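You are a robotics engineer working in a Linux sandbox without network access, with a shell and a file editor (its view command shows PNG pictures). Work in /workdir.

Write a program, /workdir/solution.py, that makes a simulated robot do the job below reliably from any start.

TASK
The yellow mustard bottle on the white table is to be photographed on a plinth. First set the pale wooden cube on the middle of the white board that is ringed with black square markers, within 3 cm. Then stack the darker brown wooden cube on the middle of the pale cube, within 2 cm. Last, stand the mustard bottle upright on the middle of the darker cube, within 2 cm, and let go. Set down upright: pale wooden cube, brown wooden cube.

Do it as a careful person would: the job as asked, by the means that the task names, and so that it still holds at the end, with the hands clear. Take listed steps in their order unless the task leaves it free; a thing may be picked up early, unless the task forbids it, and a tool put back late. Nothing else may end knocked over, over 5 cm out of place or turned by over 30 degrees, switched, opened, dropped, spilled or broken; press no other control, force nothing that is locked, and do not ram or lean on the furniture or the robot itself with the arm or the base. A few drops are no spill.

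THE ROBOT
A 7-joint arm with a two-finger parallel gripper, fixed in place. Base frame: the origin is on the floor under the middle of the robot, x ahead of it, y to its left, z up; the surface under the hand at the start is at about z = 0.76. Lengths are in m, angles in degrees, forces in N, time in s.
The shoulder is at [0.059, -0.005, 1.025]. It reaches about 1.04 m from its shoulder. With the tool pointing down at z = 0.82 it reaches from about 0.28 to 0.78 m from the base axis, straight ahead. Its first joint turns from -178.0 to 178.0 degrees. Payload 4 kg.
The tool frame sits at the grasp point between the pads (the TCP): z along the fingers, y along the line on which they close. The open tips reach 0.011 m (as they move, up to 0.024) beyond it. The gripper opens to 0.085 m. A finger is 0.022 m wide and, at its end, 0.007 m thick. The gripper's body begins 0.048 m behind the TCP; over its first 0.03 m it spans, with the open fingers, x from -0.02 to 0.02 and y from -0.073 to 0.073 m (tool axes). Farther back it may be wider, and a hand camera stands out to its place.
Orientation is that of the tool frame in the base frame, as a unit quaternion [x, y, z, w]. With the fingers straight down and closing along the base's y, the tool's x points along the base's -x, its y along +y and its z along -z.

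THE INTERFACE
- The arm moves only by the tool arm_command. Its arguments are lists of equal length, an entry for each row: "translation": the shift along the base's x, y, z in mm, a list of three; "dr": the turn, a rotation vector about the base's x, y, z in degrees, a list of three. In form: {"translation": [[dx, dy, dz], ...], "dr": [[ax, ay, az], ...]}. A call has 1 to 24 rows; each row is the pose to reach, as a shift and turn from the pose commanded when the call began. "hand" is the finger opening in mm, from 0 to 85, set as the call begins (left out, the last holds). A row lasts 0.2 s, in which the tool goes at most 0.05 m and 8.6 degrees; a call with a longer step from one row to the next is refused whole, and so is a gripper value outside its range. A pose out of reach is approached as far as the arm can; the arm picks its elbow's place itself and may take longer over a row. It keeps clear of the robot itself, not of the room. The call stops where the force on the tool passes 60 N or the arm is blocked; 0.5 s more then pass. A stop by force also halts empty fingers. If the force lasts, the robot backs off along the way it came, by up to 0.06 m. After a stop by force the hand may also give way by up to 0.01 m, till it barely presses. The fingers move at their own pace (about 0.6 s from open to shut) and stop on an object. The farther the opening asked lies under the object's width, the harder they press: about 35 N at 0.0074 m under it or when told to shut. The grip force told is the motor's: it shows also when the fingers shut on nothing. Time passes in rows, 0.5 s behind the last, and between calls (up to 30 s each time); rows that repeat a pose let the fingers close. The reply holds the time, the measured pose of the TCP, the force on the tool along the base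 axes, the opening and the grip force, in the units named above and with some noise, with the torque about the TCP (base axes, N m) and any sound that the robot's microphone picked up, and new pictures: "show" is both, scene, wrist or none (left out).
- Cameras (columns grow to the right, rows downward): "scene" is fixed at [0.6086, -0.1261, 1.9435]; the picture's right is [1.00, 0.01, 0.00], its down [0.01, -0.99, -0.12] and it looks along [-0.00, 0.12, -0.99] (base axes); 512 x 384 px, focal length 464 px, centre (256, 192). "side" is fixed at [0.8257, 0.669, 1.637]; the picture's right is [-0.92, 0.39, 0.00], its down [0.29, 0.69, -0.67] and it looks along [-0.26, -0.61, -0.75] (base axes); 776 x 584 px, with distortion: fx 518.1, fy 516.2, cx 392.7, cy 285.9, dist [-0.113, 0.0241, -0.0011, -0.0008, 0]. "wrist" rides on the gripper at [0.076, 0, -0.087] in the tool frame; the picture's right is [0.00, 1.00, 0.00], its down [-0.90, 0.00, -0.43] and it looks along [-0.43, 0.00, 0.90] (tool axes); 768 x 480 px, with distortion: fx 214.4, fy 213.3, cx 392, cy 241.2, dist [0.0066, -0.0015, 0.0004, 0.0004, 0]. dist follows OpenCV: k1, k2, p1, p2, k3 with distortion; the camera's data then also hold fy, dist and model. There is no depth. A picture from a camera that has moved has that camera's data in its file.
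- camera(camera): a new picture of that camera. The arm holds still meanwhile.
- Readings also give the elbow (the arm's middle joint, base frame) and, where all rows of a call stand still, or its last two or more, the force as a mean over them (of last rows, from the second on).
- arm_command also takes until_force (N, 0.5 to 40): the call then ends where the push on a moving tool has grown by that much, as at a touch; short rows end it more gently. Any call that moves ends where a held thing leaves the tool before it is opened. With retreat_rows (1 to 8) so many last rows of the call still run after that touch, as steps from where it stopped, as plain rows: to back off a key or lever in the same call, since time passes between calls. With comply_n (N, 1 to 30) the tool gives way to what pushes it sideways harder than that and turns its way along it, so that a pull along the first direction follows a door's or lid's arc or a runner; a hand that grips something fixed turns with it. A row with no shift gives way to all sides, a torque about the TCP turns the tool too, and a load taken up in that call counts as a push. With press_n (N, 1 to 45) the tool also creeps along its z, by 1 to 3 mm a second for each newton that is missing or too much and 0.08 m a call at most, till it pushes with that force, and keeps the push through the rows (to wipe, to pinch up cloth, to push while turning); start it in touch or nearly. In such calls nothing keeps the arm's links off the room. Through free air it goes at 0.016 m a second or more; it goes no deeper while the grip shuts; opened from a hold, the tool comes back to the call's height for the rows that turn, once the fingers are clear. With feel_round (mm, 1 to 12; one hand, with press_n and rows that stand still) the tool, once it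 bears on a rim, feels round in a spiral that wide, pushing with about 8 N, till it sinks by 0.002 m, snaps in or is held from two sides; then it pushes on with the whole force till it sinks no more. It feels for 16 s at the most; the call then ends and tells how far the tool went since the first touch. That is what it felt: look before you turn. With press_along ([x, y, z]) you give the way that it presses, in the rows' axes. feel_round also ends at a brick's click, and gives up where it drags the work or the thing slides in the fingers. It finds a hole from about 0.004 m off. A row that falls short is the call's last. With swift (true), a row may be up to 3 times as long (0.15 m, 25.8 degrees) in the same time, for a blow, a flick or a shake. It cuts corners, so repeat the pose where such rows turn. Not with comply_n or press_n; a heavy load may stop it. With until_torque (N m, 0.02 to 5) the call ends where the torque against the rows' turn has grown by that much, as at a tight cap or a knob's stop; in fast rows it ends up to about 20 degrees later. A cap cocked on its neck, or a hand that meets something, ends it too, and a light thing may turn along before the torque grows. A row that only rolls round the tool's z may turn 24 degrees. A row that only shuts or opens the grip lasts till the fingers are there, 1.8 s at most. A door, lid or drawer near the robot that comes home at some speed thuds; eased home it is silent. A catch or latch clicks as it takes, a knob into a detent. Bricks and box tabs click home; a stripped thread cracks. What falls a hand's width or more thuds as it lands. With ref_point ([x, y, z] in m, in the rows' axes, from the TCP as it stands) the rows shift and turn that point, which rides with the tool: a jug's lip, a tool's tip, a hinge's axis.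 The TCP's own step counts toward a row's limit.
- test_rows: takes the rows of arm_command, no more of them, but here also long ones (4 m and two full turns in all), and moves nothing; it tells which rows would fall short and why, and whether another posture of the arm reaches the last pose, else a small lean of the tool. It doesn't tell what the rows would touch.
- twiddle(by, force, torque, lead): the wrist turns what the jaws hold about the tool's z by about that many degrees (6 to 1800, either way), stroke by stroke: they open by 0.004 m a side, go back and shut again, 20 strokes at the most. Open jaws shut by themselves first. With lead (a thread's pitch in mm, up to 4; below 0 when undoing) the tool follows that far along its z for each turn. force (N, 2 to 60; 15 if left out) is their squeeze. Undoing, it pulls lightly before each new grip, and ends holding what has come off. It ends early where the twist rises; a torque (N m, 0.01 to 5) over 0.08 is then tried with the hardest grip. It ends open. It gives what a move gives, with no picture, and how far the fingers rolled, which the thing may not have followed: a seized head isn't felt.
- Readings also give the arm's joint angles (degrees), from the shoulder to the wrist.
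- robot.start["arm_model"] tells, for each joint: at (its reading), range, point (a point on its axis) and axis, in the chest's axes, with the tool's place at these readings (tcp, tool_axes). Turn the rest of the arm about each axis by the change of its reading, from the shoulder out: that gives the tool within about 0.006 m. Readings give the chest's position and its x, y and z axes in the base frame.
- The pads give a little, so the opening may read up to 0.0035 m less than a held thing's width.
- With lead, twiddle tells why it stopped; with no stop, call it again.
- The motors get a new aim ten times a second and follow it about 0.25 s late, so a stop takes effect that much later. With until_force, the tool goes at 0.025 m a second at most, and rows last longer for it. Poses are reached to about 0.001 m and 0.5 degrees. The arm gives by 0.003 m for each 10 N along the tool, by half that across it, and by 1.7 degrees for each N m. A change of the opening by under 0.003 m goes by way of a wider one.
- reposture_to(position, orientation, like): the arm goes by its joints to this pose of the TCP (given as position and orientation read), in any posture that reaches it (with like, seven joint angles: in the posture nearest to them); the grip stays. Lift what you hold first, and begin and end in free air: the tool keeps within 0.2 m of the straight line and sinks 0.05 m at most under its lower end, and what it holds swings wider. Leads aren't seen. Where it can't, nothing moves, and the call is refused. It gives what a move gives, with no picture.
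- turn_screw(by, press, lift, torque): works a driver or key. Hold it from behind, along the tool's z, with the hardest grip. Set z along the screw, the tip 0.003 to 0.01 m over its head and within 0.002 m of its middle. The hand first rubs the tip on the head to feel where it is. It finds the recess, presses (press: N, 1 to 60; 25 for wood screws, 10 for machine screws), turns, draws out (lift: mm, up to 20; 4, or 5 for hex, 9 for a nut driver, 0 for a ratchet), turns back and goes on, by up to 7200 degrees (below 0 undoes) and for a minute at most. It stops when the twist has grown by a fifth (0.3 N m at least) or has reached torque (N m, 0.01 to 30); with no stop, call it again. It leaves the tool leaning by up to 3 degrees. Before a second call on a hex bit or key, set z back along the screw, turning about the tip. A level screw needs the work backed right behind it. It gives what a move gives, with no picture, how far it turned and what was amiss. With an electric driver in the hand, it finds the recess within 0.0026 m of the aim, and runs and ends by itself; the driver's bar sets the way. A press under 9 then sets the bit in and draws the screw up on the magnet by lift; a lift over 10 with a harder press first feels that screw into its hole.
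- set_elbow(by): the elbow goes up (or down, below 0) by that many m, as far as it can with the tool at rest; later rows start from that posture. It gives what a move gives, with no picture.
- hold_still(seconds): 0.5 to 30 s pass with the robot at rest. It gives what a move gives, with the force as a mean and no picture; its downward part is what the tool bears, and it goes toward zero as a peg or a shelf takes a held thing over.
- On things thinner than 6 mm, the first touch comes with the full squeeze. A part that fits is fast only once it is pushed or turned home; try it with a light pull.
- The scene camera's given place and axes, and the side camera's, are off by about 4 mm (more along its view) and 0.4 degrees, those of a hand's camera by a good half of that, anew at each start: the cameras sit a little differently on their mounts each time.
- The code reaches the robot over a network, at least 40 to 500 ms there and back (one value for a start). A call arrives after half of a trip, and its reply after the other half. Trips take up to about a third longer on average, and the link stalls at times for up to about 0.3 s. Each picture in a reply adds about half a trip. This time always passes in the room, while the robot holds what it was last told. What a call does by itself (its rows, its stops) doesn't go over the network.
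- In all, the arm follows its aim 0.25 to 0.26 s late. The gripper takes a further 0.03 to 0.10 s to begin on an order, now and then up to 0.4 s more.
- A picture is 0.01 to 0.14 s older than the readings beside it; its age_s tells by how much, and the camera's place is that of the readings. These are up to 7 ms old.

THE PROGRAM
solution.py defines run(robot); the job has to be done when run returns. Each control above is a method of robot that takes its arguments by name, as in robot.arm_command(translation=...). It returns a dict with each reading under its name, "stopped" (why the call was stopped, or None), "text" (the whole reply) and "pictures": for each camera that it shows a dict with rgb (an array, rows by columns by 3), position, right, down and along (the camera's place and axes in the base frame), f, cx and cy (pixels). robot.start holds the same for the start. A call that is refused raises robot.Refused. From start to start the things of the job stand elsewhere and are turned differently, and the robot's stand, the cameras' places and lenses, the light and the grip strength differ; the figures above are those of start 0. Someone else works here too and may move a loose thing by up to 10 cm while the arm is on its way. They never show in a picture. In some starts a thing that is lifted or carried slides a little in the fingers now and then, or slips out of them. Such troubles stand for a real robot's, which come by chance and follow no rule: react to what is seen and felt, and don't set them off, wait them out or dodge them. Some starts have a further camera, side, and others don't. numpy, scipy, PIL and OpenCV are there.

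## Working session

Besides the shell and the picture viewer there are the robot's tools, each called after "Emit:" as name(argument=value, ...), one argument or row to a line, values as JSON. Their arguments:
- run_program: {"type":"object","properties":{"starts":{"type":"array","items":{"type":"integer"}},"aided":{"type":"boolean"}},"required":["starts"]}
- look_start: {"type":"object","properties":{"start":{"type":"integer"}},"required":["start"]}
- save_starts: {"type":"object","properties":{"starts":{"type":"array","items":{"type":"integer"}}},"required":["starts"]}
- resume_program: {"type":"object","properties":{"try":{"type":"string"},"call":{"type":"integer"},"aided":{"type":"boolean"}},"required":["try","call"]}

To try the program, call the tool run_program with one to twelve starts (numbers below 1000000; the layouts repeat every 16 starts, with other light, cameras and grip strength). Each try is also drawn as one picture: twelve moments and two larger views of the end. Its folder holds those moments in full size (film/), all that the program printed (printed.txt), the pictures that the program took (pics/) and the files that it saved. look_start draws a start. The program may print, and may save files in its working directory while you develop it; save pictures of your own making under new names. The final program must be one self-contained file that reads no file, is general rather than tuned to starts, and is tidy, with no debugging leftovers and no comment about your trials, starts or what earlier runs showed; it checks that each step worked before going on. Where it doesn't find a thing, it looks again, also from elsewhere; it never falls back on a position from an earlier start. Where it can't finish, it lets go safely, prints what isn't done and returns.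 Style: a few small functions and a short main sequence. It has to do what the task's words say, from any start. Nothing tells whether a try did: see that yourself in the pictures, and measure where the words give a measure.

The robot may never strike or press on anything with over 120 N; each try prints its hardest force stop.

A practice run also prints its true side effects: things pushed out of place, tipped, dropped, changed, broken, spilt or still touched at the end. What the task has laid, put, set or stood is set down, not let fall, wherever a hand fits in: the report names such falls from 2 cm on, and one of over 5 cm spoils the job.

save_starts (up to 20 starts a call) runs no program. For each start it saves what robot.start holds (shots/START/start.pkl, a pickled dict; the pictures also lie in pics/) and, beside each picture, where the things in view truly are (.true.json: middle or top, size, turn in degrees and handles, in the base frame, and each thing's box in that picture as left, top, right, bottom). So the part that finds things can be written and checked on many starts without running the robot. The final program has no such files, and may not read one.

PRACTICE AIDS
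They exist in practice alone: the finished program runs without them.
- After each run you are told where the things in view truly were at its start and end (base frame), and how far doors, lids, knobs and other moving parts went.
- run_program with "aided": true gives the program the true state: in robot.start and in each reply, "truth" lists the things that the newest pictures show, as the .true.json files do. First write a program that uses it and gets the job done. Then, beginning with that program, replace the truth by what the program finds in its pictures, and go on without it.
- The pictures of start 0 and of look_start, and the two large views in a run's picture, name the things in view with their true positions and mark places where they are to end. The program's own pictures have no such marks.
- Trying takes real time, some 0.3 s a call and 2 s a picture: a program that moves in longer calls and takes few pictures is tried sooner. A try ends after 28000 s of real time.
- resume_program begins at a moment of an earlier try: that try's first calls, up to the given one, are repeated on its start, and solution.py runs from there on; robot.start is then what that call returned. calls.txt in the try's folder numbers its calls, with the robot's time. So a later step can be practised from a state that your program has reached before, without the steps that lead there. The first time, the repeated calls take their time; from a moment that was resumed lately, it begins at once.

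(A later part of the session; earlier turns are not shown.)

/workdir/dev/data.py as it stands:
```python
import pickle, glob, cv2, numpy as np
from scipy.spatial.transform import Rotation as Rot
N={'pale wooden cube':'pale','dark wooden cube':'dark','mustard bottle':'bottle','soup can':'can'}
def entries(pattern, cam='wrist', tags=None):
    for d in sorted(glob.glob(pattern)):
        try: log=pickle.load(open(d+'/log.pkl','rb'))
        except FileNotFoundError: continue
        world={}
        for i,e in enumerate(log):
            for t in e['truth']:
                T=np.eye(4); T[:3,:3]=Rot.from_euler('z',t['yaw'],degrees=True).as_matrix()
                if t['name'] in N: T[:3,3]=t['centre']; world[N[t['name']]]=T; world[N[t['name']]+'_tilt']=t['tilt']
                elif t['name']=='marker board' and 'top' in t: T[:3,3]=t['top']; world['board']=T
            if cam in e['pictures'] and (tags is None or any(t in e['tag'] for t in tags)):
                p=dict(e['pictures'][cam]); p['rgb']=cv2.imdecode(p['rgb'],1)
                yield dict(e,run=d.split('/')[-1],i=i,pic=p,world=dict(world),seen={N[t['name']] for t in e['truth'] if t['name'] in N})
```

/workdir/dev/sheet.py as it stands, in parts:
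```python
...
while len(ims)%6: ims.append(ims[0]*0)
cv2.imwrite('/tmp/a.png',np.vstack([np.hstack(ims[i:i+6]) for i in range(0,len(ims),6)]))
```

```bash
cd /workdir; sed -i "s/t\['yaw'\]/t.get('yaw',0)/" dev/data.py; python3 dev/colour.py
```

```text
white [[176.0, 173.0, 167.0], [200.0, 193.0, 185.0], [226.0, 217.0, 208.0], [255.0, 255.0, 255.0]]
('bottle', 'all', 'back') 22 H: lo43.42 med[43.76 46.2  46.65] hi47.79 S: lo0.61 med[0.79 0.81 0.83] hi0.89 V: lo0.62 med[0.72 0.75 0.84] hi0.90
('bottle', 'all', 'home') 77 H: lo44.00 med[45.6  46.38 46.96] hi48.54 S: lo0.22 med[0.69 0.78 0.82] hi0.89 V: lo0.66 med[0.75 0.84 0.9 ] hi0.97
('bottle', 'all', 'lift') 22 H: lo42.53 med[44.12 45.79 46.31] hi47.33 S: lo0.69 med[0.81 0.88 0.9 ] hi0.95 V: lo0.40 med[0.59 0.63 0.67] hi0.86
('bottle', 'all', 'pre') 35 H: lo42.77 med[44.26 46.25 46.6 ] hi47.74 S: lo0.62 med[0.79 0.8  0.84] hi0.89 V: lo0.66 med[0.75 0.79 0.82] hi0.93
('can', 'all', 'home') 2 H: lo1.92 med[25.63 27.25 28.87] hi51.94 S: lo0.03 med[0.21 0.22 0.23] hi0.57 V: lo0.36 med[0.53 0.54 0.56] hi0.75
('dark', 'all', 'back') 28 H: lo28.97 med[29.33 30.84 31.56] hi32.34 S: lo0.42 med[0.43 0.44 0.48] hi0.46 V: lo0.68 med[0.69 0.74 0.86] hi0.80
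('dark', 'all', 'home') 25 H: lo27.79 med[29.8  30.65 31.43] hi32.31 S: lo0.41 med[0.42 0.44 0.47] hi0.50 V: lo0.50 med[0.72 0.76 0.79] hi0.81
('dark', 'all', 'lift') 28 H: lo27.61 med[28.72 29.96 32.04] hi32.17 S: lo0.42 med[0.16 0.45 0.46] hi0.47 V: lo0.46 med[0.33 0.67 0.75] hi0.78
('dark', 'all', 'pre') 62 H: lo27.07 med[28.4  30.48 31.55] hi32.50 S: lo0.40 med[0.42 0.44 0.46] hi0.47 V: lo0.53 med[0.65 0.72 0.77] hi0.80
('dark', 'top', 'back') 28 H: lo28.96 med[29.34 30.83 31.55] hi32.44 S: lo0.42 med[0.43 0.44 0.48] hi0.47 V: lo0.68 med[0.69 0.74 0.85] hi0.79
('dark', 'top', 'home') 25 H: lo29.59 med[30.48 31.01 31.54] hi32.41 S: lo0.41 med[0.42 0.43 0.46] hi0.47 V: lo0.73 med[0.74 0.77 0.8 ] hi0.81
('dark', 'top', 'lift') 28 H: lo27.60 med[28.75 29.95 31.87] hi31.93 S: lo0.42 med[0.16 0.45 0.46] hi0.47 V: lo0.40 med[0.32 0.66 0.75] hi0.78
('dark', 'top', 'pre') 62 H: lo21.57 med[28.41 30.48 31.9 ] hi32.58 S: lo0.09 med[0.42 0.44 0.46] hi0.47 V: lo0.26 med[0.66 0.72 0.78] hi0.80
('floor', 'all', 'home') 86 H: lo22.91 med[32.13 40.5  43.04] hi45.06 S: lo0.16 med[0.19 0.25 0.27] hi0.32 V: lo0.12 med[0.15 0.39 0.44] hi0.47
('pale', 'all', 'back') 29 H: lo30.31 med[30.82 31.69 32.8 ] hi33.49 S: lo0.34 med[0.35 0.36 0.37] hi0.38 V: lo0.90 med[0.9  0.95 1.  ] hi1.00
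('pale', 'all', 'home') 27 H: lo30.63 med[31.52 32.47 34.08] hi34.83 S: lo0.32 med[0.33 0.34 0.36] hi0.40 V: lo0.73 med[0.95 1.01 1.02] hi1.04
('pale', 'all', 'lift') 29 H: lo26.62 med[31.17 31.89 38.64] hi63.67 S: lo0.14 med[0.03 0.37 0.4 ] hi0.41 V: lo0.33 med[0.29 0.86 1.02] hi1.03
('pale', 'all', 'pre') 53 H: lo30.39 med[30.98 31.82 33.5 ] hi34.13 S: lo0.34 med[0.35 0.36 0.38] hi0.39 V: lo0.77 med[0.78 0.93 1.03] hi1.04
('pale', 'top', 'back') 29 H: lo30.30 med[30.61 31.69 32.8 ] hi33.42 S: lo0.34 med[0.35 0.36 0.37] hi0.38 V: lo0.90 med[0.91 0.95 1.  ] hi1.00
('pale', 'top', 'home') 27 H: lo30.92 med[31.62 32.47 34.49] hi35.02 S: lo0.32 med[0.33 0.34 0.36] hi0.37 V: lo0.96 med[0.96 1.01 1.03] hi1.04
('pale', 'top', 'lift') 29 H: lo26.77 med[31.14 31.85 38.64] hi62.48 S: lo0.15 med[0.03 0.37 0.4 ] hi0.41 V: lo0.32 med[0.27 0.86 1.02] hi1.03
('pale', 'top', 'pre') 53 H: lo30.39 med[30.94 31.82 33.5 ] hi34.05 S: lo0.33 med[0.34 0.36 0.38] hi0.39 V: lo0.77 med[0.78 0.93 1.03] hi1.04
```

```bash
cd /workdir; cat > dev/part_geom.py <<'EOF'
"""Stack the pale cube, the dark cube and the mustard bottle on the middle of the marker board.

The hand camera finds each thing by fitting a model of its shape to its outline. Every round
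surveys the table and does the first step that is still open, so a thing that was moved or
has slipped is simply found and fetched again. Poses are 4 x 4 matrices in the base frame.
"""
import itertools

import cv2
import numpy as np
from scipy import ndimage
from scipy.spatial.distance import cdist
from scipy.spatial.transform import Rotation

UP = np.array([0.0, 0.0, 1.0])
TABLE_GUESS = 0.76
BOARD_THICKNESS = 0.003
MARKER_SIDE = 0.06
MARKERS = np.array([(0.1057 * (i - 2), 0.1246 * (j - 2.5)) for i in range(5) for j in range(6)
                    if i in (0, 4) or j in (0, 5)])
ORDER = ("pale cube", "dark cube", "bottle")
PALE, DARK, BOTTLE = ORDER
CAN = "can"
HEIGHT = {PALE: 0.064, DARK: 0.060, BOTTLE: 0.160, CAN: 0.102}
WIDTH = {PALE: 0.060, DARK: 0.058, BOTTLE: 0.054, CAN: 0.067}
COLOUR = {PALE: "wood", DARK: "wood", BOTTLE: "yellow", CAN: "red"}


# ---------------------------------------------------------------- geometry

def frame(position, rotation=None):
    pose = np.eye(4)
    pose[:3, 3] = position
    if rotation is not None:
        pose[:3, :3] = rotation.as_matrix()
    return pose


def turn(axes, *degrees):
    return Rotation.from_euler(axes, np.squeeze(degrees), degrees=True)


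def apply(pose, points):
    return np.asarray(points) @ pose[:3, :3].T + pose[:3, 3]


def raised(pose, height):
    return frame(UP * height) @ pose


def wrap(angle, period=360):
    return (angle + period / 2) % period - period / 2


def heading(pose):
    return np.degrees(np.arctan2(pose[1, 0], pose[0, 0]))


def lean(pose):
    return np.degrees(np.arccos(np.clip(pose[2, 2], -1, 1)))


def apart(a, b):
    """Level distance between two poses."""
    return np.linalg.norm(a[:2, 3] - b[:2, 3])


def difference(a, b):
    """Shift and rotation vector (degrees) that take pose a to pose b."""
    return b[:3, 3] - a[:3, 3], Rotation.from_matrix(b[:3, :3] @ a[:3, :3].T).as_rotvec(degrees=True)


def cube_edges(name):
    grid = np.array(list(itertools.product(np.linspace(-0.5, 0.5, 7), repeat=3)))
    return grid[(abs(grid) == 0.5).sum(1) >= 2] * [WIDTH[name], WIDTH[name], HEIGHT[name]]


def rings(name, profile, squareness=2.0):
    """Points on level rings, each given as (height, half length, half width)."""
    angle = np.linspace(0, 2 * np.pi, 24, endpoint=False)
    x, y = (np.sign(v) * abs(v) ** (2 / squareness) for v in (np.cos(angle), np.sin(angle)))
    return np.vstack([np.c_[a * x, b * y, np.full(24, z - HEIGHT[name] / 2)] for z, a, b in profile])


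# Each thing as convex parts, about its middle.
PARTS = {
    PALE: [cube_edges(PALE)],
    DARK: [cube_edges(DARK)],
    CAN: [rings(CAN, [(z, 0.0335, 0.0335) for z in np.linspace(0, 0.102, 6)])],
    BOTTLE: [rings(BOTTLE, [(0.0, 0.041, 0.022), (0.012, 0.045, 0.026), (0.03, 0.0445, 0.025),
                            (0.06, 0.041, 0.023)], 2.8),
             rings(BOTTLE, [(0.06, 0.041, 0.023), (0.08, 0.043, 0.0245), (0.105, 0.045, 0.0255),
                            (0.12, 0.043, 0.0245), (0.13, 0.0385, 0.0225), (0.14, 0.0275, 0.018)], 2.8),
             rings(BOTTLE, [(0.150, 0.0183, 0.0183), (0.161, 0.0183, 0.0183)]),
             rings(BOTTLE, [(0.162, 0.012, 0.012), (0.173, 0.0085, 0.0085), (0.184, 0.0035, 0.0035)])],
}
POINTS = {name: np.vstack(parts) for name, parts in PARTS.items()}

EOF
cat > dev/part_see.py <<'EOF'

# ---------------------------------------------------------------- seeing

class View:
    """A picture with its camera, split up by colour."""

    def __init__(self, picture):
        self.origin = np.array(picture["position"])
        self.axes = np.array([picture["right"], picture["down"], picture["along"]])
        self.focal = np.array([picture["f"], picture.get("fy", picture["f"])])
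        self.centre = np.array([picture["cx"], picture["cy"]]) - 0.5
        lens = np.array([[self.focal[0], 0, self.centre[0]], [0, self.focal[1], self.centre[1]], [0, 0, 1]])
        rgb = cv2.undistort(picture["rgb"], lens, np.array(picture.get("dist", [0.0] * 5), float))
        rgb = cv2.GaussianBlur(rgb.astype(np.float32), (0, 0), 0.6)
        grey = rgb.min(2)
        white = np.median(rgb[grey >= np.percentile(grey, 85)], axis=0)
        hue, sat, self.value = cv2.split(cv2.cvtColor(rgb / white, cv2.COLOR_RGB2HSV))
        self.paleness = self.value / (sat + 1e-3)
        masks = {"wood": (abs(hue - 28) < 10) & (sat > np.where(self.value > 0.6, 0.2, 0.34)) & (sat < 0.58),
                 "yellow": (abs(hue - 48) < 10) & (sat > 0.45),
                 "red": (abs(wrap(hue)) < 14) & (sat > 0.35)}
        self.masks = {colour: ndimage.binary_fill_holes(ndimage.binary_opening(mask & (self.value > 0.12)))
                      for colour, mask in masks.items()}
        self.bare = (self.value > 0.5) & ~np.any(list(self.masks.values()), axis=0)
        self.fields = {}

    def depth(self, point):
        return (point - self.origin) @ self.axes[2]

    def project(self, points):
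        local = (points - self.origin) @ self.axes.T
        return local[..., :2] / np.maximum(local[..., 2:], 0.01) * self.focal + self.centre

    def on_level(self, pixels, z):
        """Where the rays of these pixels meet the level z; not a number where they do not."""
        rays = np.c_[(np.reshape(pixels, (-1, 2)) - self.centre) / self.focal, np.ones(np.size(pixels) // 2)] @ self.axes
        reach = (z - self.origin[2]) / rays[:, 2]
        return self.origin + rays * np.where(reach > 0, reach, np.nan)[:, None]

    def field(self, colour):
        """Maps of the misfit of an outline point (zero where hidden) and of its distance from the colour."""
        if colour not in self.fields:
            mask, bare = self.masks[colour], self.bare
            if colour == "red":
                busy = cv2.morphologyEx(self.value, cv2.MORPH_GRADIENT, np.ones((3, 3))) > 0.12
                bare = ndimage.binary_opening(bare & ~ndimage.binary_erosion(busy), np.ones((7, 7)))
            inside, clear, away = (np.maximum(cv2.distanceTransform(m.astype(np.uint8), cv2.DIST_L2, 5) - 0.5, 0)
                                   for m in (mask, bare, ~mask))
            self.fields[colour] = clear - inside, away
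        return self.fields[colour]


def sample(image, pixels):
    return ndimage.map_coordinates(image, [pixels[..., 1], pixels[..., 0]], order=1, mode="constant", cval=0.0)


def outside_by(pixels, cloud):
    """Signed distance of pixels from the convex hull of a cloud of pixels."""
    hull = cv2.convexHull(cloud.astype(np.float32))[:, 0].astype(float)
    edges = np.roll(hull, -1, 0) - hull
    normals = np.c_[edges[:, 1], -edges[:, 0]] / (np.linalg.norm(edges, axis=1)[:, None] + 1e-9)
    return (pixels @ normals.T - (hull * normals).sum(1)).max(1)


def shadows(view, things):
    """The pixel clouds of the parts of those things that lie before the camera."""
    return [view.project(apply(pose, part)) for name, pose in things.items()
            if view.depth(pose[:3, 3]) > 0.06 for part in PARTS[name]]


def outline(view, name, pose, covers):
    """The model points that form the thing's outline in a view, where no other thing is."""
    clouds = [view.project(apply(pose, part)) for part in PARTS[name]]
    points = []
    for part, cloud in zip(PARTS[name], clouds):
        rim = np.flatnonzero(outside_by(cloud, cloud) > -0.3)
        for other, margin in [(c, -0.3) for c in clouds if c is not cloud] + [(c, 2.0) for c in covers]:
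            rim = rim[outside_by(cloud[rim], other) > margin]
        points.append(part[rim])
    return np.vstack(points)


def nudged(pose, twist):
    """The pose after a shift (m) and a turn about its middle (degrees), along the base axes."""
    turned = frame(pose[:3, 3] + twist[:3], Rotation.from_rotvec(twist[3:], degrees=True))
    turned[:3, :3] = turned[:3, :3] @ pose[:3, :3]
    return turned


ON_LEVEL = np.diag([0.03, 0.03, 0, 0, 0, 30])[[0, 1, 5]]


def fit(name, start, views, others, freedom=ON_LEVEL):
    """Match a thing's outline to the views, and tell how much of it they confirm (at most 1).

    The rows of freedom are the twists that the thing may have made, at their likely sizes."""
    views = [(view, shadows(view, others), *view.field(COLOUR[name])) for view in views]
    amounts, probes = np.zeros(len(freedom)), 0.01 * np.vstack([np.zeros(len(freedom)), np.eye(len(freedom))])
    for scale in (12, 8, 6, 4, 3, 2, 2, 1.5, 1, 1, 1):
        poses = [nudged(start, (amounts + probe) @ freedom) for probe in probes]
        misfits = []
        for view, covers, misfit, _ in views:
            points = outline(view, name, poses[0], covers)
            misfits.append(sample(misfit, view.project(np.array([apply(pose, points) for pose in poses]))))
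        misfits = np.hstack(misfits)
        slopes = (misfits[1:] - misfits[0]) / 0.01
        weighted = slopes / (1 + (misfits[0] / scale) ** 2)
        amounts -= np.linalg.solve(weighted @ slopes.T + 4 * np.eye(len(freedom)), weighted @ misfits[0] + 4 * amounts)
    pose, votes = nudged(start, amounts @ freedom), []
    for view, covers, misfit, away in views:
        pixels = view.project(apply(pose, outline(view, name, pose, covers)))
        slack = 1.2 + 0.0015 * view.focal[0] / max(view.depth(pose[:3, 3]), 0.05)
        wrong = abs(sample(misfit, pixels)) > slack
        right = ~wrong & (sample(away - 1000, pixels) < slack - 1000)
        votes.append((right.sum() - wrong.sum()) / max(len(pixels), 16))
    return pose, (max(votes) + np.mean(votes)) / 2


def looks_like(name, pose, views):
    """Tell the two cubes apart by the tone of their top faces."""
    if name not in (PALE, DARK):
        return True
    top = apply(pose, [(x, y, HEIGHT[name] / 2) for x in (-0.015, 0, 0.015) for y in (-0.015, 0, 0.015)])
    tones = np.hstack([sample(view.paleness * view.masks["wood"], view.project(top)) for view in views])
    return tones.any() and (np.median(tones[tones > 0]) > 2.15) == (name == PALE)


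def spots(view, name, z, others):
    """Middles of the patches of a thing's colour that other things do not account for, on the level z."""
    mask = view.masks[COLOUR[name]].astype(np.uint8)
    for cloud in shadows(view, others):
        cv2.fillConvexPoly(mask, cv2.convexHull(np.clip(cloud, -5000, 5000).astype(np.int32)), 0)
    room = cv2.distanceTransform(mask, cv2.DIST_L2, 5)
    for _ in range(8):
        _, radius, _, pixel = cv2.minMaxLoc(room)
        if radius < 2:
            return
        cv2.circle(room, pixel, int(2 * radius) + 2, 0, -1)
        spot = view.on_level(pixel, z)[0]
        if (0.003 if name == CAN else 0.01) < radius * view.depth(spot) / view.focal[0] < 0.07:
            yield spot


def resting(name, level):
    """The poses, at the origin, in which a thing may stand on a level."""
    yaws = {BOTTLE: range(0, 180, 45), CAN: [0]}.get(name, range(0, 90, 30))
    return [frame(UP * (level + HEIGHT[name] / 2), turn("z", yaw)) for yaw in yaws]


def find(name, views, rests, others):
    """The best match for a thing in any of the given resting poses, or None."""
    matches = []
    for rest in rests:
        tried = []
        for spot in itertools.chain(*(spots(view, name, rest[2, 3], others) for view in views)):
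            if all(np.linalg.norm(spot - earlier) > 0.015 for earlier in tried):
                tried.append(spot)
                matches.append(fit(name, frame(spot * [1, 1, 0]) @ rest, views, others))
    matches = [(pose, score) for pose, score in matches if looks_like(name, pose, views)]
    return max(matches, key=lambda match: match[1], default=(None, -1))


def markers(view, z):
    """Middles and directions of the black squares that a view shows on the level z."""
    found = []
    for contour in cv2.findContours((view.value < 0.55).astype(np.uint8), cv2.RETR_LIST, cv2.CHAIN_APPROX_NONE)[0]:
        points = view.on_level(contour, z)[:, :2].astype(np.float32)
        if len(points) > 20 and np.isfinite(points).all():
            middle, sides, angle = cv2.minAreaRect(points * 1000)
            square = cv2.contourArea(cv2.convexHull(points * 1000)) > 0.85 * np.prod(sides)
            if square and np.allclose(np.array(sides) / 1000, MARKER_SIDE, atol=0.01):
                found.append((middle[0] / 1000, middle[1] / 1000, angle))
    return np.reshape(found, (-1, 3))


def find_board(view, z):
    """The pose of the middle of the board's top, from the ring of markers, or None."""
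    found = markers(view, z)
    if len(found) < 9:
        return None
    seen = found[:, :2] @ [1, 1j]
    ring = MARKERS @ [1, 1j]
    along = np.exp(1j * np.angle(np.exp(4j * np.radians(found[:, 2])).sum()) / 4)
    guesses = [point + way * (ring - corner) for way in (along, 1j * along) for point in seen for corner in ring]
    gaps = max((abs(guess[:, None] - seen) for guess in guesses), key=lambda gap: (gap < 0.022).sum())
    model, match = np.nonzero(gaps < 0.022)
    if len(model) < 9:
        return None
    middle, way = np.linalg.lstsq(np.c_[np.ones(len(model)), ring[model]], seen[match], rcond=None)[0]
    position = view.origin + (np.array([middle.real, middle.imag, z]) - view.origin) / abs(way)
    return frame(position, turn("z", np.degrees(np.angle(way))))

EOF
cat > dev/t_survey.py <<'EOF'
import sys,time; sys.path.insert(0,'dev')
from data import *
exec(open('dev/part_geom.py').read()+open('dev/part_see.py').read())
np.set_printoptions(precision=1,suppress=True,linewidth=200)
import itertools as it
K={'pale':PALE,'dark':DARK,'bottle':BOTTLE,'can':CAN}
for run,es in it.groupby(entries('runs/00[34]_*',tags=['survey']),key=lambda e:e['run']):
    es=list(es); t=time.time(); vs=[View(e['pic']) for e in es]; w=es[-1]['world']
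    B=find_board(vs[-1],.763); out=f"{run[-7:]} board {(B-w['board'])[:3,3]*1000} {len(markers(vs[-1],.763))}"
    known={}
    for n in ('bottle','can','pale','dark'):
        T,s=find(K[n],vs,resting(K[n],B[2,3]-(0 if n=='bottle' else .003)),known)
        if T is None: out+=f' | {n} none'; continue
        known[K[n]]=T
        out+=f" | {n} {(T-w[n])[:2,3]*1000 if n in w else T[:2,3]*100} {wrap(heading(T)-heading(w.get(n,T)),180 if n=='bottle' else 90):.0f} s{s:.2f}"
    print(out,f'{time.time()-t:.1f}s')
EOF
python3 dev/t_survey.py
```

```text
_start0 board [ 4.5  2.2 -0.8] 15 | bottle [4.3 4.8] 3 s0.47 | can [50.7 30.3] 0 s0.24 | pale [2.9 2.9] 0 s0.99 | dark [3.8 0.8] -1 s0.73 2.9s
_start1 board [ 1.  -0.4 -1.5] 14 | bottle [-2.2  2.5] 10 s0.72 | can [-2.2  0.2] -28 s0.14 | pale [-1.7 -2.3] -1 s0.83 | dark [ 2.7 -2.2] 1 s0.90 3.6s
start10 board [-1.2  2.9 -3.5] 13 | bottle [-1.3  7.3] 5 s0.65 | can [-3.7  4.2] -40 s0.19 | pale [-4.1  1.6] -0 s0.81 | dark [-1.6 -0.4] -3 s0.71 3.5s
start13 board [ 2.9 -1.1 -0.9] 16 | bottle [ 1.3 -0.2] 3 s0.73 | can [ 1.7 -0.6] 32 s0.26 | pale [1.4 0.6] -2 s0.77 | dark [ 2.1 -2.8] 1 s0.81 4.2s
start14 board [ 1.6 -1.9 -7.8] 15 | bottle [-0.9 -0.7] 7 s0.76 | can [48.1 30. ] 0 s0.22 | pale [-4.3 -0.6] -5 s0.71 | dark [-2.4 -1.8] 0 s0.99 3.6s
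_start2 board [ 4.4 -1.1 -4.4] 16 | bottle [3.2 1.2] 7 s0.59 | can [48.3 30. ] 0 s0.20 | pale [ 2.6 -1.6] -1 s0.70 | dark [ 2.4 -3.2] -1 s0.89 4.0s
_start4 board [-4.1  5.1 -0.6] 14 | bottle [-5.1  9.6] 8 s0.73 | can [-4.5  9.5] 5 s0.20 | pale [-6.6  5.2] -0 s0.75 | dark [-7.6  3.4] -2 s0.86 3.4s
_start5 board [-0.5  1.1 -2.8] 14 | bottle [-0.6  5.3] 8 s0.61 | can [38.6 21.2] 0 s0.09 | pale [-3.5  2.6] 0 s0.75 | dark [-3.5  1.4] -1 s0.96 3.6s
_start6 board [0.5 4.4 2.2] 15 | bottle [0.4 4.9] 2 s0.96 | can [0.1 6.4] -6 s0.19 | pale [-1.   4.7] -0 s0.93 | dark [0.6 1.2] 2 s0.92 2.7s
_start7 board [ 1.2 -0.7 -1.4] 15 | bottle [ 0.8 -0.1] -2 s0.58 | can [-1.6 -1.3] -38 s0.24 | pale [-1.5 -2.9] 1 s0.74 | dark [ 3.1 -3.2] -1 s0.83 5.6s
_start8 board [1.4 0.8 2.1] 16 | bottle [0.4 2.9] 10 s0.51 | can [-1.4  2.2] 43 s0.18 | pale [-1.4  0.7] 0 s0.97 | dark [ 3.  -2.1] 2 s0.74 4.6s
_start9 board [ 1.2 -1.7 -1.8] 15 | bottle [-0.7 -0.3] 5 s0.60 | can [ 7.4 54.4] 0 s0.24 | pale [-1.  -2.5] 1 s0.99 | dark [-1.7 -4.2] -1 s0.85 3.5s
```

```bash
cd /workdir; cat > dev/t_close.py <<'EOF'
import sys,time; sys.path.insert(0,'dev')
from data import *
exec(open('dev/part_geom.py').read()+open('dev/part_see.py').read())
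np.set_printoptions(precision=1,suppress=True,linewidth=200)
import collections
K={'pale':PALE,'dark':DARK,'bottle':BOTTLE,'can':CAN}
rng=np.random.default_rng(0); R=collections.defaultdict(list)
def draw(e,v,n,T,others):
    im=cv2.resize(e['pic']['rgb'][:,:,::-1],None,fx=2,fy=2)
    for u in v.project(apply(T,outline(v,n,T,shadows(v,others)))): cv2.circle(im,tuple(((u+.5)*2).astype(int).tolist()),2,(255,0,0),-1)
    im=im[200:900,500:1060].copy(); cv2.putText(im,e['run'][-7:]+e['tag'],(5,20),0,.7,(0,0,255),2); return im
bad=[]
for e in entries('runs/00[346]_*',tags=['high','pre',' at','lift','carry','over','back']):
    n,st=e['tag'].split()
    if n not in e['seen']: continue
    v=View(e['pic']); T=e['world'][n]; tl=e['world'][n+'_tilt']
    others={K[k]:e['world'][k] for k in K if k!=n and k in e['world']}
    if st in('lift','carry','over'):
        if e['opening']<.04: continue
        y=e['pose'][:3,1]; x=np.cross(y,UP)
        F=np.array([np.r_[x*.01,0,0,0],np.r_[UP*.02,0,0,0],np.r_[y*.004,0,0,0],np.r_[0,0,0,y*6],np.r_[0,0,0,UP*1]])
        P,s=fit(K[n],nudged(T,np.r_[0,0,.008,0,0,0]),[v],others,F); st='held'
    else:
        F=np.diag([.03,.03,.001,0,0,30])[[0,1,2,5]]
        P,s=fit(K[n],nudged(T,np.r_[rng.normal(0,.005,2),0,0,0,rng.normal(0,5)]),[v],others,F)
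    y=e['pose'][:3,1]; x=np.cross(UP,y); d=(P-T)[:3,3]*1000
    r=[d@x,d@y,d[2],wrap(heading(P)-heading(T)),lean(P)-tl,s]; R[n,st].append(r)
    if s<.35 or np.abs(d).max()>10 or abs(r[4])>4: print(e['run'],e['tag'],np.array(r),tl); bad.append(draw(e,v,K[n],P,others))
for k in sorted(R):
    a=np.array(R[k]); print(k,len(a),'mean',a.mean(0),'sd',a.std(0),'max',abs(a).max(0)[:5],'smin %.2f'%a[:,5].min())
bad=bad[::max(1,len(bad)//8)][:8]
while len(bad)%4: bad.append(bad[0]*0)
if bad: cv2.imwrite('/tmp/a.png',cv2.resize(np.vstack([np.hstack(bad[i:i+4]) for i in range(0,len(bad),4)]),None,fx=.7,fy=.7,interpolation=cv2.INTER_AREA))
EOF
python3 dev/t_close.py > /tmp/o.txt; grep -c "^00" /tmp/o.txt; grep "^00" /tmp/o.txt | head -20; grep -v "^00" /tmp/o.txt
```

```text
107
003_start0 pale lift [-1.1  0.7 11.8  0.2  1.3  0.3] 0
003_start0 pale carry [-1.4  0.8 11.1  0.   1.7  0.3] 1
003_start0 pale over [-1.2  1.3 14.  -0.1 -0.1  0.3] 1
003_start0 dark lift [-1.2  0.9 12.4  0.2  1.5  0.3] 0
003_start0 dark carry [-0.3 -1.   8.4  0.   2.3  0.2] 1
003_start0 dark over [-0.7  1.3 12.6  0.2  2.1  0.3] 0
003_start0 bottle over [-6.8 -3.2  9.9  0.4  5.   0.1] 0
004_start1 pale at [-4.9  3.3  0.1 10.3  0.  -0.1] 0
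004_start1 pale carry [-4.7  0.   4.2  0.   8.8  0.8] 1
004_start10 pale lift [-2.1 -3.2  8.3  0.1  1.8  0.3] 1
004_start10 pale carry [-0.4 -0.8  3.1 -0.2  1.2  0.2] 1
004_start10 pale over [-2.1 -2.1  8.7 -0.1  1.7  0.2] 1
004_start10 dark lift [-1.9  0.9  5.8 -0.   3.1  0.2] 0
004_start10 dark carry [-2.1  0.3  4.1 -0.   4.3  0.6] 0
004_start10 dark over [-1.3  0.8  5.8 -0.1  2.3  0.2] 0
004_start10 bottle at [-12.1  -6.4   0.9 -26.    0.   -0.1] 0
004_start10 bottle lift [-5.   0.5  3.8 -0.   7.4  0.1] 0
004_start10 bottle over [-2.5  0.7  3.9 -0.1  4.3  0.3] 0
004_start13 pale carry [-3.3  0.3  0.1 -0.1  6.4  0.8] 0
004_start13 bottle over [-1.5 -0.3  7.6  0.1  0.5  0. ] 1
('bottle', 'at') 23 mean [-1.3 -1.1  1.5 -1.1  0.   0.6] sd [4.1 2.3 1.5 5.7 0.  0.3] max [14.   7.4  4.2 26.   0. ] smin -0.19
('bottle', 'back') 23 mean [ 1.4 -0.6  0.1 -0.3  0.   0.9] sd [3.5 1.6 0.2 2.  0.  0.2] max [13.5  3.3  0.4  5.3  0. ] smin 0.28
('bottle', 'held') 67 mean [-2.2 -0.2  6.1 -0.   2.5  0.2] sd [3.  1.7 3.3 0.2 2.6 0.3] max [11.4  3.8 14.9  0.5 11.1] smin -0.17
('bottle', 'high') 23 mean [-0.2 -0.5  0.1  0.6  0.   1. ] sd [2.1 1.5 0.2 0.6 0.  0. ] max [4.5 3.1 0.3 2.2 0. ] smin 0.89
('bottle', 'pre') 36 mean [ 1.2 -0.5  0.5  0.2  0.   0.8] sd [3.9 1.5 0.5 1.8 0.  0.2] max [12.5  3.2  1.1  9.6  0. ] smin -0.08
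('dark', 'at') 29 mean [-0.4 -0.4 -0.3  0.3  0.   0.7] sd [2.7 1.9 0.9 2.8 0.  0.4] max [ 8.3  4.   2.1 11.5  0. ] smin -0.17
('dark', 'back') 29 mean [-0.7 -0.3 -0.2  0.3  0.   1. ] sd [1.8 1.4 0.2 1.1 0.  0.1] max [4.8 3.  0.4 3.7 0. ] smin 0.50
('dark', 'held') 75 mean [-1.6 -0.4  1.6  0.   1.3  0.8] sd [1.4 1.5 4.5 0.2 1.7 0.3] max [ 5.5  3.5 12.6  0.5  8.3] smin -0.08
('dark', 'high') 34 mean [-0.5 -0.6 -0.1  0.1  0.   1. ] sd [1.8 1.3 0.1 0.3 0.  0. ] max [4.8 3.5 0.3 0.8 0. ] smin 0.89
('dark', 'pre') 63 mean [-0.5 -1.  -0.3  0.1  0.   0.9] sd [2.  2.1 0.2 0.4 0.  0.1] max [ 7.2 13.5  0.6  1.1  0. ] smin 0.50
('pale', 'at') 30 mean [-0.7  0.   0.1  0.4 -0.1  0.8] sd [1.8 2.  0.8 2.6 0.5 0.4] max [ 5.7  4.8  2.2 10.3  3. ] smin -0.12
('pale', 'back') 30 mean [-0.4 -0.2 -0.1  0.2 -0.1  1. ] sd [1.6 1.6 0.2 0.5 0.5 0. ] max [4.1 3.5 0.5 1.4 3. ] smin 0.83
('pale', 'held') 80 mean [-1.9 -0.2  2.1  0.   2.   0.8] sd [2.1 1.7 4.6 0.2 3.7 0.3] max [11.2  3.6 22.9  0.4 25. ] smin -0.04
('pale', 'high') 34 mean [-0.4  0.  -0.   0.1 -0.1  1. ] sd [1.6 1.6 0.1 0.5 0.5 0. ] max [4.3 3.7 0.3 1.4 3. ] smin 0.94
('pale', 'pre') 54 mean [-0.2 -0.2 -0.1  0.1 -0.1  1. ] sd [1.4 1.4 0.3 0.5 0.6 0.1] max [4.4 3.4 0.6 1.4 3. ] smin 0.61
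```

View /tmp/a.png

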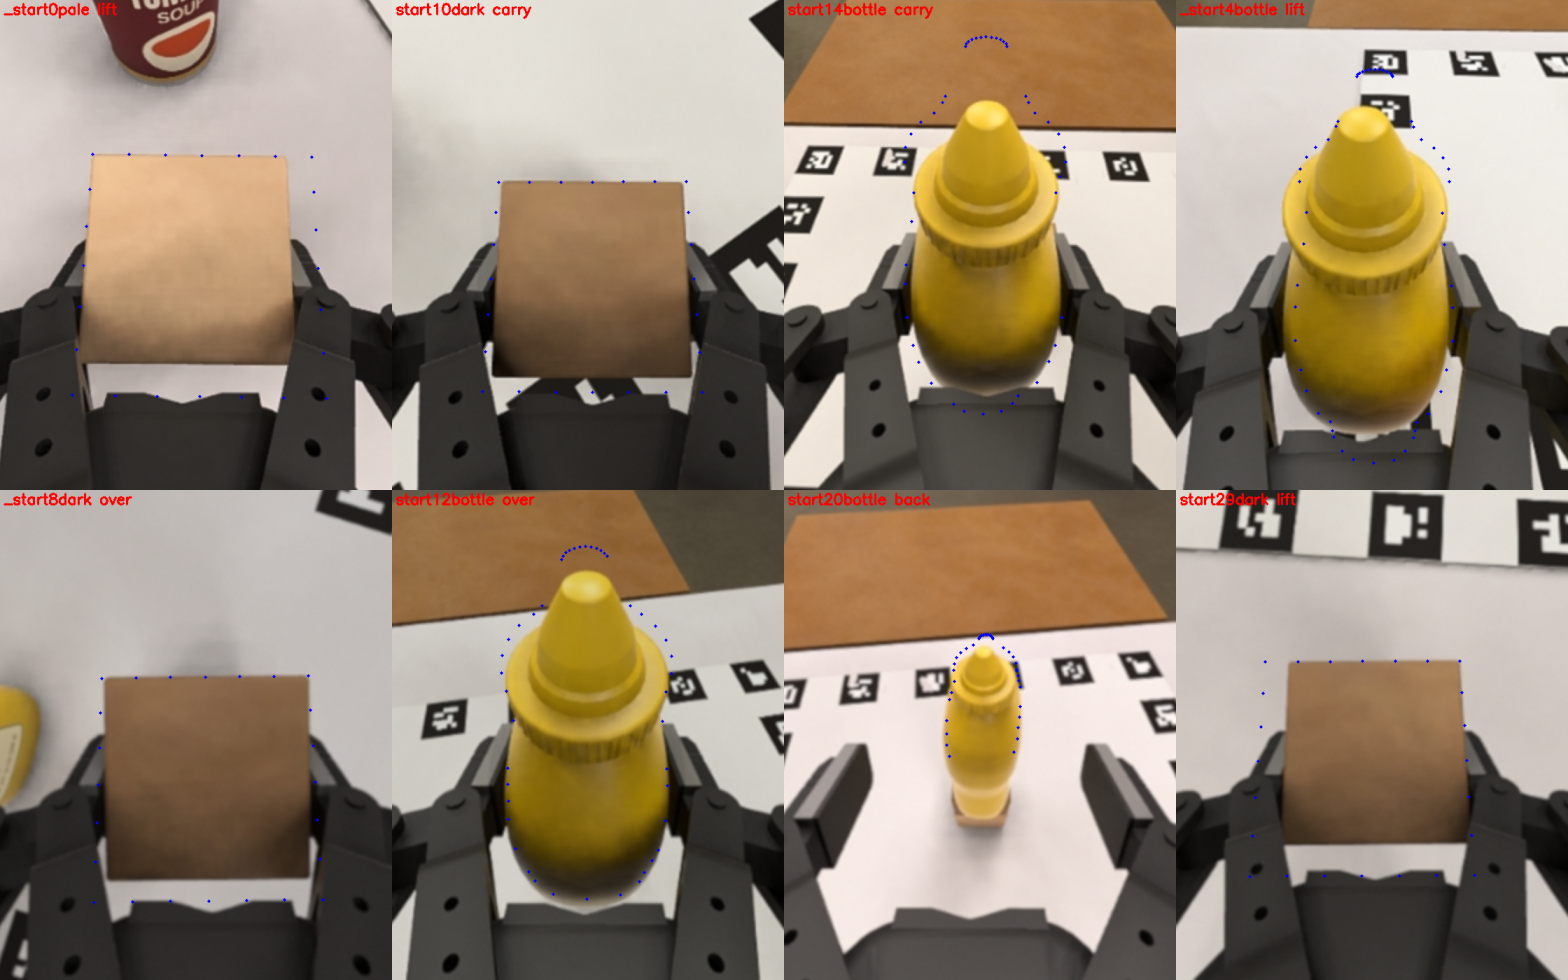

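```bash
cd /workdir; python3 - <<'EOF'
s=open('dev/part_see.py').read()
a=s.index('        masks = {"wood"'); b=s.index('    def depth')
s=s[:a]+'''        masks = {"wood": (abs(hue - 28) < 10) & (sat > np.where(self.value > 0.6, 0.2, 0.34)) & (sat < 0.56),
                 "yellow": (abs(hue - 48) < 10) & (sat > 0.4),
                 "red": (abs(wrap(hue)) < 14) & (sat > 0.35)}
        self.masks = {colour: ndimage.binary_fill_holes(ndimage.binary_opening(mask & (self.value > 0.12)))
                      for colour, mask in masks.items()}
        # An edge is the thing's own only where plain background lies beside it: not a finger, label or lid.
        white = (self.value > 0.55) & (sat < 0.15)
        smooth = cv2.morphologyEx(self.value, cv2.MORPH_GRADIENT, np.ones((3, 3))) < 0.12
        plain = {"wood": white, "yellow": white | (self.value > 0.45) & (abs(hue - 26) < 10) & (sat > 0.3),
                 "red": ndimage.binary_opening(white & ndimage.binary_dilation(smooth), np.ones((7, 7)))}
        self.edges = {colour: edges(mask, plain[colour]) for colour, mask in self.masks.items()}

'''+s[b:]
a=s.index('    def field'); b=s.index('def sample')
s=s[:a].rstrip()+'''


def edges(mask, plain):
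    """The pixels round a mask, and for each whether plain background lies beside it."""
    contours = cv2.findContours(mask.astype(np.uint8), cv2.RETR_EXTERNAL, cv2.CHAIN_APPROX_NONE)[0]
    pixels = np.vstack([np.zeros((0, 2), int)] + [contour[:, 0] for contour in contours if len(contour) > 12])
    beside = ndimage.binary_dilation(plain & ~mask, np.ones((5, 5)))
    return pixels, beside[pixels[:, 1], pixels[:, 0]]


'''+s[b:]
a=s.index('def outside_by'); b=s.index('def nudged')
s=s[:a]+'''def silhouette(view, name, pose):
    """The convex outlines of a thing's parts in a view."""
    return [cv2.convexHull(view.project(apply(pose, part)).astype(np.float32))[:, 0] for part in PARTS[name]]


def outside_by(pixels, outlines):
    """Signed distance of pixels from the union of convex outlines."""
    distance = np.full(len(pixels), np.inf)
    for corners in outlines:
        sides = np.roll(corners, -1, 0) - corners
        normals = np.c_[sides[:, 1], -sides[:, 0]] / (np.linalg.norm(sides, axis=1)[:, None] + 1e-9)
        distance = np.minimum(distance, (pixels @ normals.T - (corners * normals).sum(1)).max(1))
    return distance


def covers(view, name, pose, others):
    """Outlines of the other things that may hide this one or merge with it."""
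    return [outline for other, place in others.items() if view.depth(place[:3, 3]) > 0.06
            and (COLOUR[other] == COLOUR[name] or view.depth(place[:3, 3]) < view.depth(pose[:3, 3]))
            for outline in silhouette(view, other, place)]


def evidence(view, name, pose, others):
    """The edge pixels that may belong to a thing near this pose, and how many pixels a millimetre takes there."""
    pixels, own = view.edges[COLOUR[name]]
    size = 0.001 * view.focal[0] / max(view.depth(pose[:3, 3]), 0.08)
    near = outside_by(pixels, silhouette(view, name, pose)) < 30 * size
    near &= outside_by(pixels, covers(view, name, pose, others)) > 2 + 2 * size
    keep = np.flatnonzero(near)
    stride = 1 + len(keep) // 250
    return pixels[keep[::stride]], own[keep[::stride]], size, stride


def misfit(view, name, pose, pixels, own):
    """How far edge pixels lie off the thing's outline; those that may not be its own may lie inside it."""
    distance = outside_by(pixels, silhouette(view, name, pose)) + 0.5
    return np.where(own, distance, np.maximum(distance, 0))


'''+s[b:]
a=s.index('    views = [(view, shadows'); b=s.index('def looks_like')
s=s[:a]+'''    views = [view for view in views if view.depth(start[:3, 3]) > 0.03]
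    if not views:
        return start, -1
    amounts, probes = np.zeros(len(freedom)), 0.01 * np.vstack([np.zeros(len(freedom)), np.eye(len(freedom))])
    for tolerance in (15, 6, 2, 0.5):
        seen = [(view, *evidence(view, name, nudged(start, amounts @ freedom), others)) for view in views]
        scale = np.hstack([np.full(len(pixels), 0.7 + tolerance * size) for _, pixels, _, size, _ in seen])
        for _ in range(3):
            poses = [nudged(start, (amounts + probe) @ freedom) for probe in probes]
            errors = np.array([np.hstack([misfit(view, name, pose, pixels, own) for view, pixels, own, *_ in seen])
                               for pose in poses])
            slopes = (errors[1:] - errors[0]) / 0.01
            weighted = slopes / (1 + (errors[0] / scale) ** 2)
            amounts -= np.linalg.solve(weighted @ slopes.T + PRIOR * np.eye(len(freedom)),
                                       weighted @ errors[0] + PRIOR * amounts)
    pose, votes = nudged(start, amounts @ freedom), []
    for view, pixels, own, size, stride in seen:
        errors, slack = misfit(view, name, pose, pixels, own), 1 + 1.5 * size
        right, wrong = own & (abs(errors) < slack), (abs(errors) >= slack) & (errors < 3 + 10 * size)
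        girth = cv2.arcLength(cv2.convexHull(np.vstack(silhouette(view, name, pose))), True)
        votes.append((right.sum() - wrong.sum()) * stride / girth)
    return pose, (max(votes) + np.mean(votes)) / 2


'''+s[b:]
s=s.replace("ON_LEVEL = np.diag([0.03, 0.03, 0, 0, 0, 30])[[0, 1, 5]]","PRIOR = 20\nON_LEVEL = np.diag([0.03, 0.03, 0.002, 0, 0, 45])[[0, 1, 2, 5]]")
s=s.replace('''    for cloud in shadows(view, others):
        cv2.fillConvexPoly(mask, cv2.convexHull(np.clip(cloud, -5000, 5000).astype(np.int32)), 0)
''','''    for other, place in others.items():
        if COLOUR[other] == COLOUR[name] and view.depth(place[:3, 3]) > 0.06:
            cv2.fillPoly(mask, [outline.astype(np.int32) for outline in silhouette(view, other, place)], 0)
''')
open('dev/part_see.py','w').write(s)
s=open('dev/part_geom.py').read()
a=s.index('def cube_edges'); b=s.index('def rings')
s=s[:a]+'''def corners(name):
    return np.array(list(itertools.product((-0.5, 0.5), repeat=3))) * [WIDTH[name], WIDTH[name], HEIGHT[name]]


'''+s[b:]
s=s.replace('cube_edges(','corners(').replace("for z in np.linspace(0, 0.102, 6)","for z in (0, 0.102)")
open('dev/part_geom.py','w').write(s)
s=open('dev/part_see.py').read().replace("for corners in outlines","for outline in outlines").replace("np.roll(corners, -1, 0) - corners","np.roll(outline, -1, 0) - outline").replace("(corners * normals)","(outline * normals)")
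open('dev/part_see.py','w').write(s)
EOF
cat > dev/calib.py <<'EOF'
import sys,time,copy; sys.path.insert(0,'dev')
from data import *
exec(open('dev/part_geom.py').read()+open('dev/part_see.py').read())
from scipy.optimize import least_squares
import collections
np.set_printoptions(precision=4,suppress=True,linewidth=200)
K={'pale':PALE,'dark':DARK,'bottle':BOTTLE,'can':CAN}
runs=collections.defaultdict(list)
for e in entries('runs/00[346]_*',tags=['survey','home','high',' at','back','pre']):
    if e['tag'] in('pale pre','dark pre'): continue
    v=View(e['pic']); v.masks=v.value=v.paleness=None
    for n in ('pale','dark','bottle'):
        if n not in e['seen'] or e['world'][n+'_tilt']>0: continue
        if not (e['tag'].startswith(n) or n=='bottle' and e['tag'] in('home','survey','pale back')): continue
        others={K[k]:e['world'][k] for k in K if k!=n and k in e['world']}
        px,own,size,_=evidence(v,K[n],e['world'][n],others)
        if len(px)>30: runs[e['run']].append((v,K[n],e['world'][n],px[::2],own[::2],size))
def mount(v,m):
    w=copy.copy(v); w.origin=v.origin+m[:3]@v.axes; w.axes=Rotation.from_rotvec(m[3:]).as_matrix()@v.axes; return w
M={r:np.zeros(6) for r in runs}
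def res(obs,m): return np.concatenate([misfit(mount(v,m),n,T,px,own)/(0.7+.3*s) for v,n,T,px,own,s in obs])
x=np.array([.041,.022,.045,.026,.0445,.025,.041,.023,.043,.0245,.045,.0255,.043,.0245,.0385,.0225,.0275,.018, .0183,.150,.161,.012,.0085,.0035,.184,.28]); x0=x.copy()
def setshape(x):
    H=[0,.012,.03,.06,.08,.105,.12,.13,.14]; P=[(h,x[2*i],x[2*i+1]) for i,h in enumerate(H)]
    PARTS[BOTTLE]=[rings(BOTTLE,P[:4],x[25]*10),rings(BOTTLE,P[3:],x[25]*10),rings(BOTTLE,[(x[19],x[18],x[18]),(x[20],x[18],x[18])]),rings(BOTTLE,[(.162,x[21],x[21]),(.173,x[22],x[22]),(x[24],x[23],x[23])])]
for it in range(3):
    for r,obs in runs.items():
        o=[a for a in obs if a[1]!=BOTTLE or it>0]
        M[r]=least_squares(lambda m:np.r_[res(o,m),m/[.001,.001,.001,.002,.002,.002]],M[r],loss='soft_l1' if it==0 else 'cauchy',x_scale=.001,max_nfev=8).x
    def f(x):
        setshape(x); return np.concatenate([res([a for a in obs if a[1]==BOTTLE],M[r]) for r,obs in list(runs.items())[::2]]+[(x-x0)/np.r_[[.002]*25,.04][:,None].repeat(30,1).T.ravel()[:26]*1]*30)
    s=least_squares(f,x,loss='cauchy',x_scale=np.r_[[.001]*25,.02],max_nfev=6); x=s.x; setshape(x); print(x,np.median(abs(s.fun[s.fun!=0])),flush=True)
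A=np.array(list(M.values())); print('mount mean',A.mean(0),'sd',A.std(0))
EOF
time python3 dev/calib.py
```

```text
[0.0428 0.0236 0.0465 0.0261 0.045  0.0255 0.0413 0.0228 0.0428 0.0247 0.0453 0.026  0.0434 0.0258 0.0401 0.0242 0.032  0.0203 0.019  0.1495 0.1621 0.0121 0.0101 0.0048 0.1851 0.2798] 0.6582843345939172
[0.0431 0.0239 0.0469 0.0263 0.0452 0.0257 0.0411 0.0224 0.0427 0.0245 0.0453 0.026  0.0434 0.0259 0.0405 0.0242 0.0327 0.0197 0.0189 0.1496 0.1625 0.0121 0.0103 0.0045 0.1855 0.2796] 0.5176988572495073
[0.0434 0.024  0.0469 0.0264 0.045  0.0258 0.0411 0.023  0.0428 0.0243 0.0453 0.0261 0.0434 0.0259 0.0405 0.0241 0.0331 0.0195 0.0189 0.1497 0.1627 0.0121 0.0103 0.0043 0.1857 0.2796] 0.512321724565292
mount mean [ 0.0003 -0.0005 -0.0005 -0.0004  0.     -0.0002] sd [0.0015 0.0016 0.0027 0.001  0.0008 0.0013]
real	2m51.666s
user	2m59.958s
sys	0m3.762s
```

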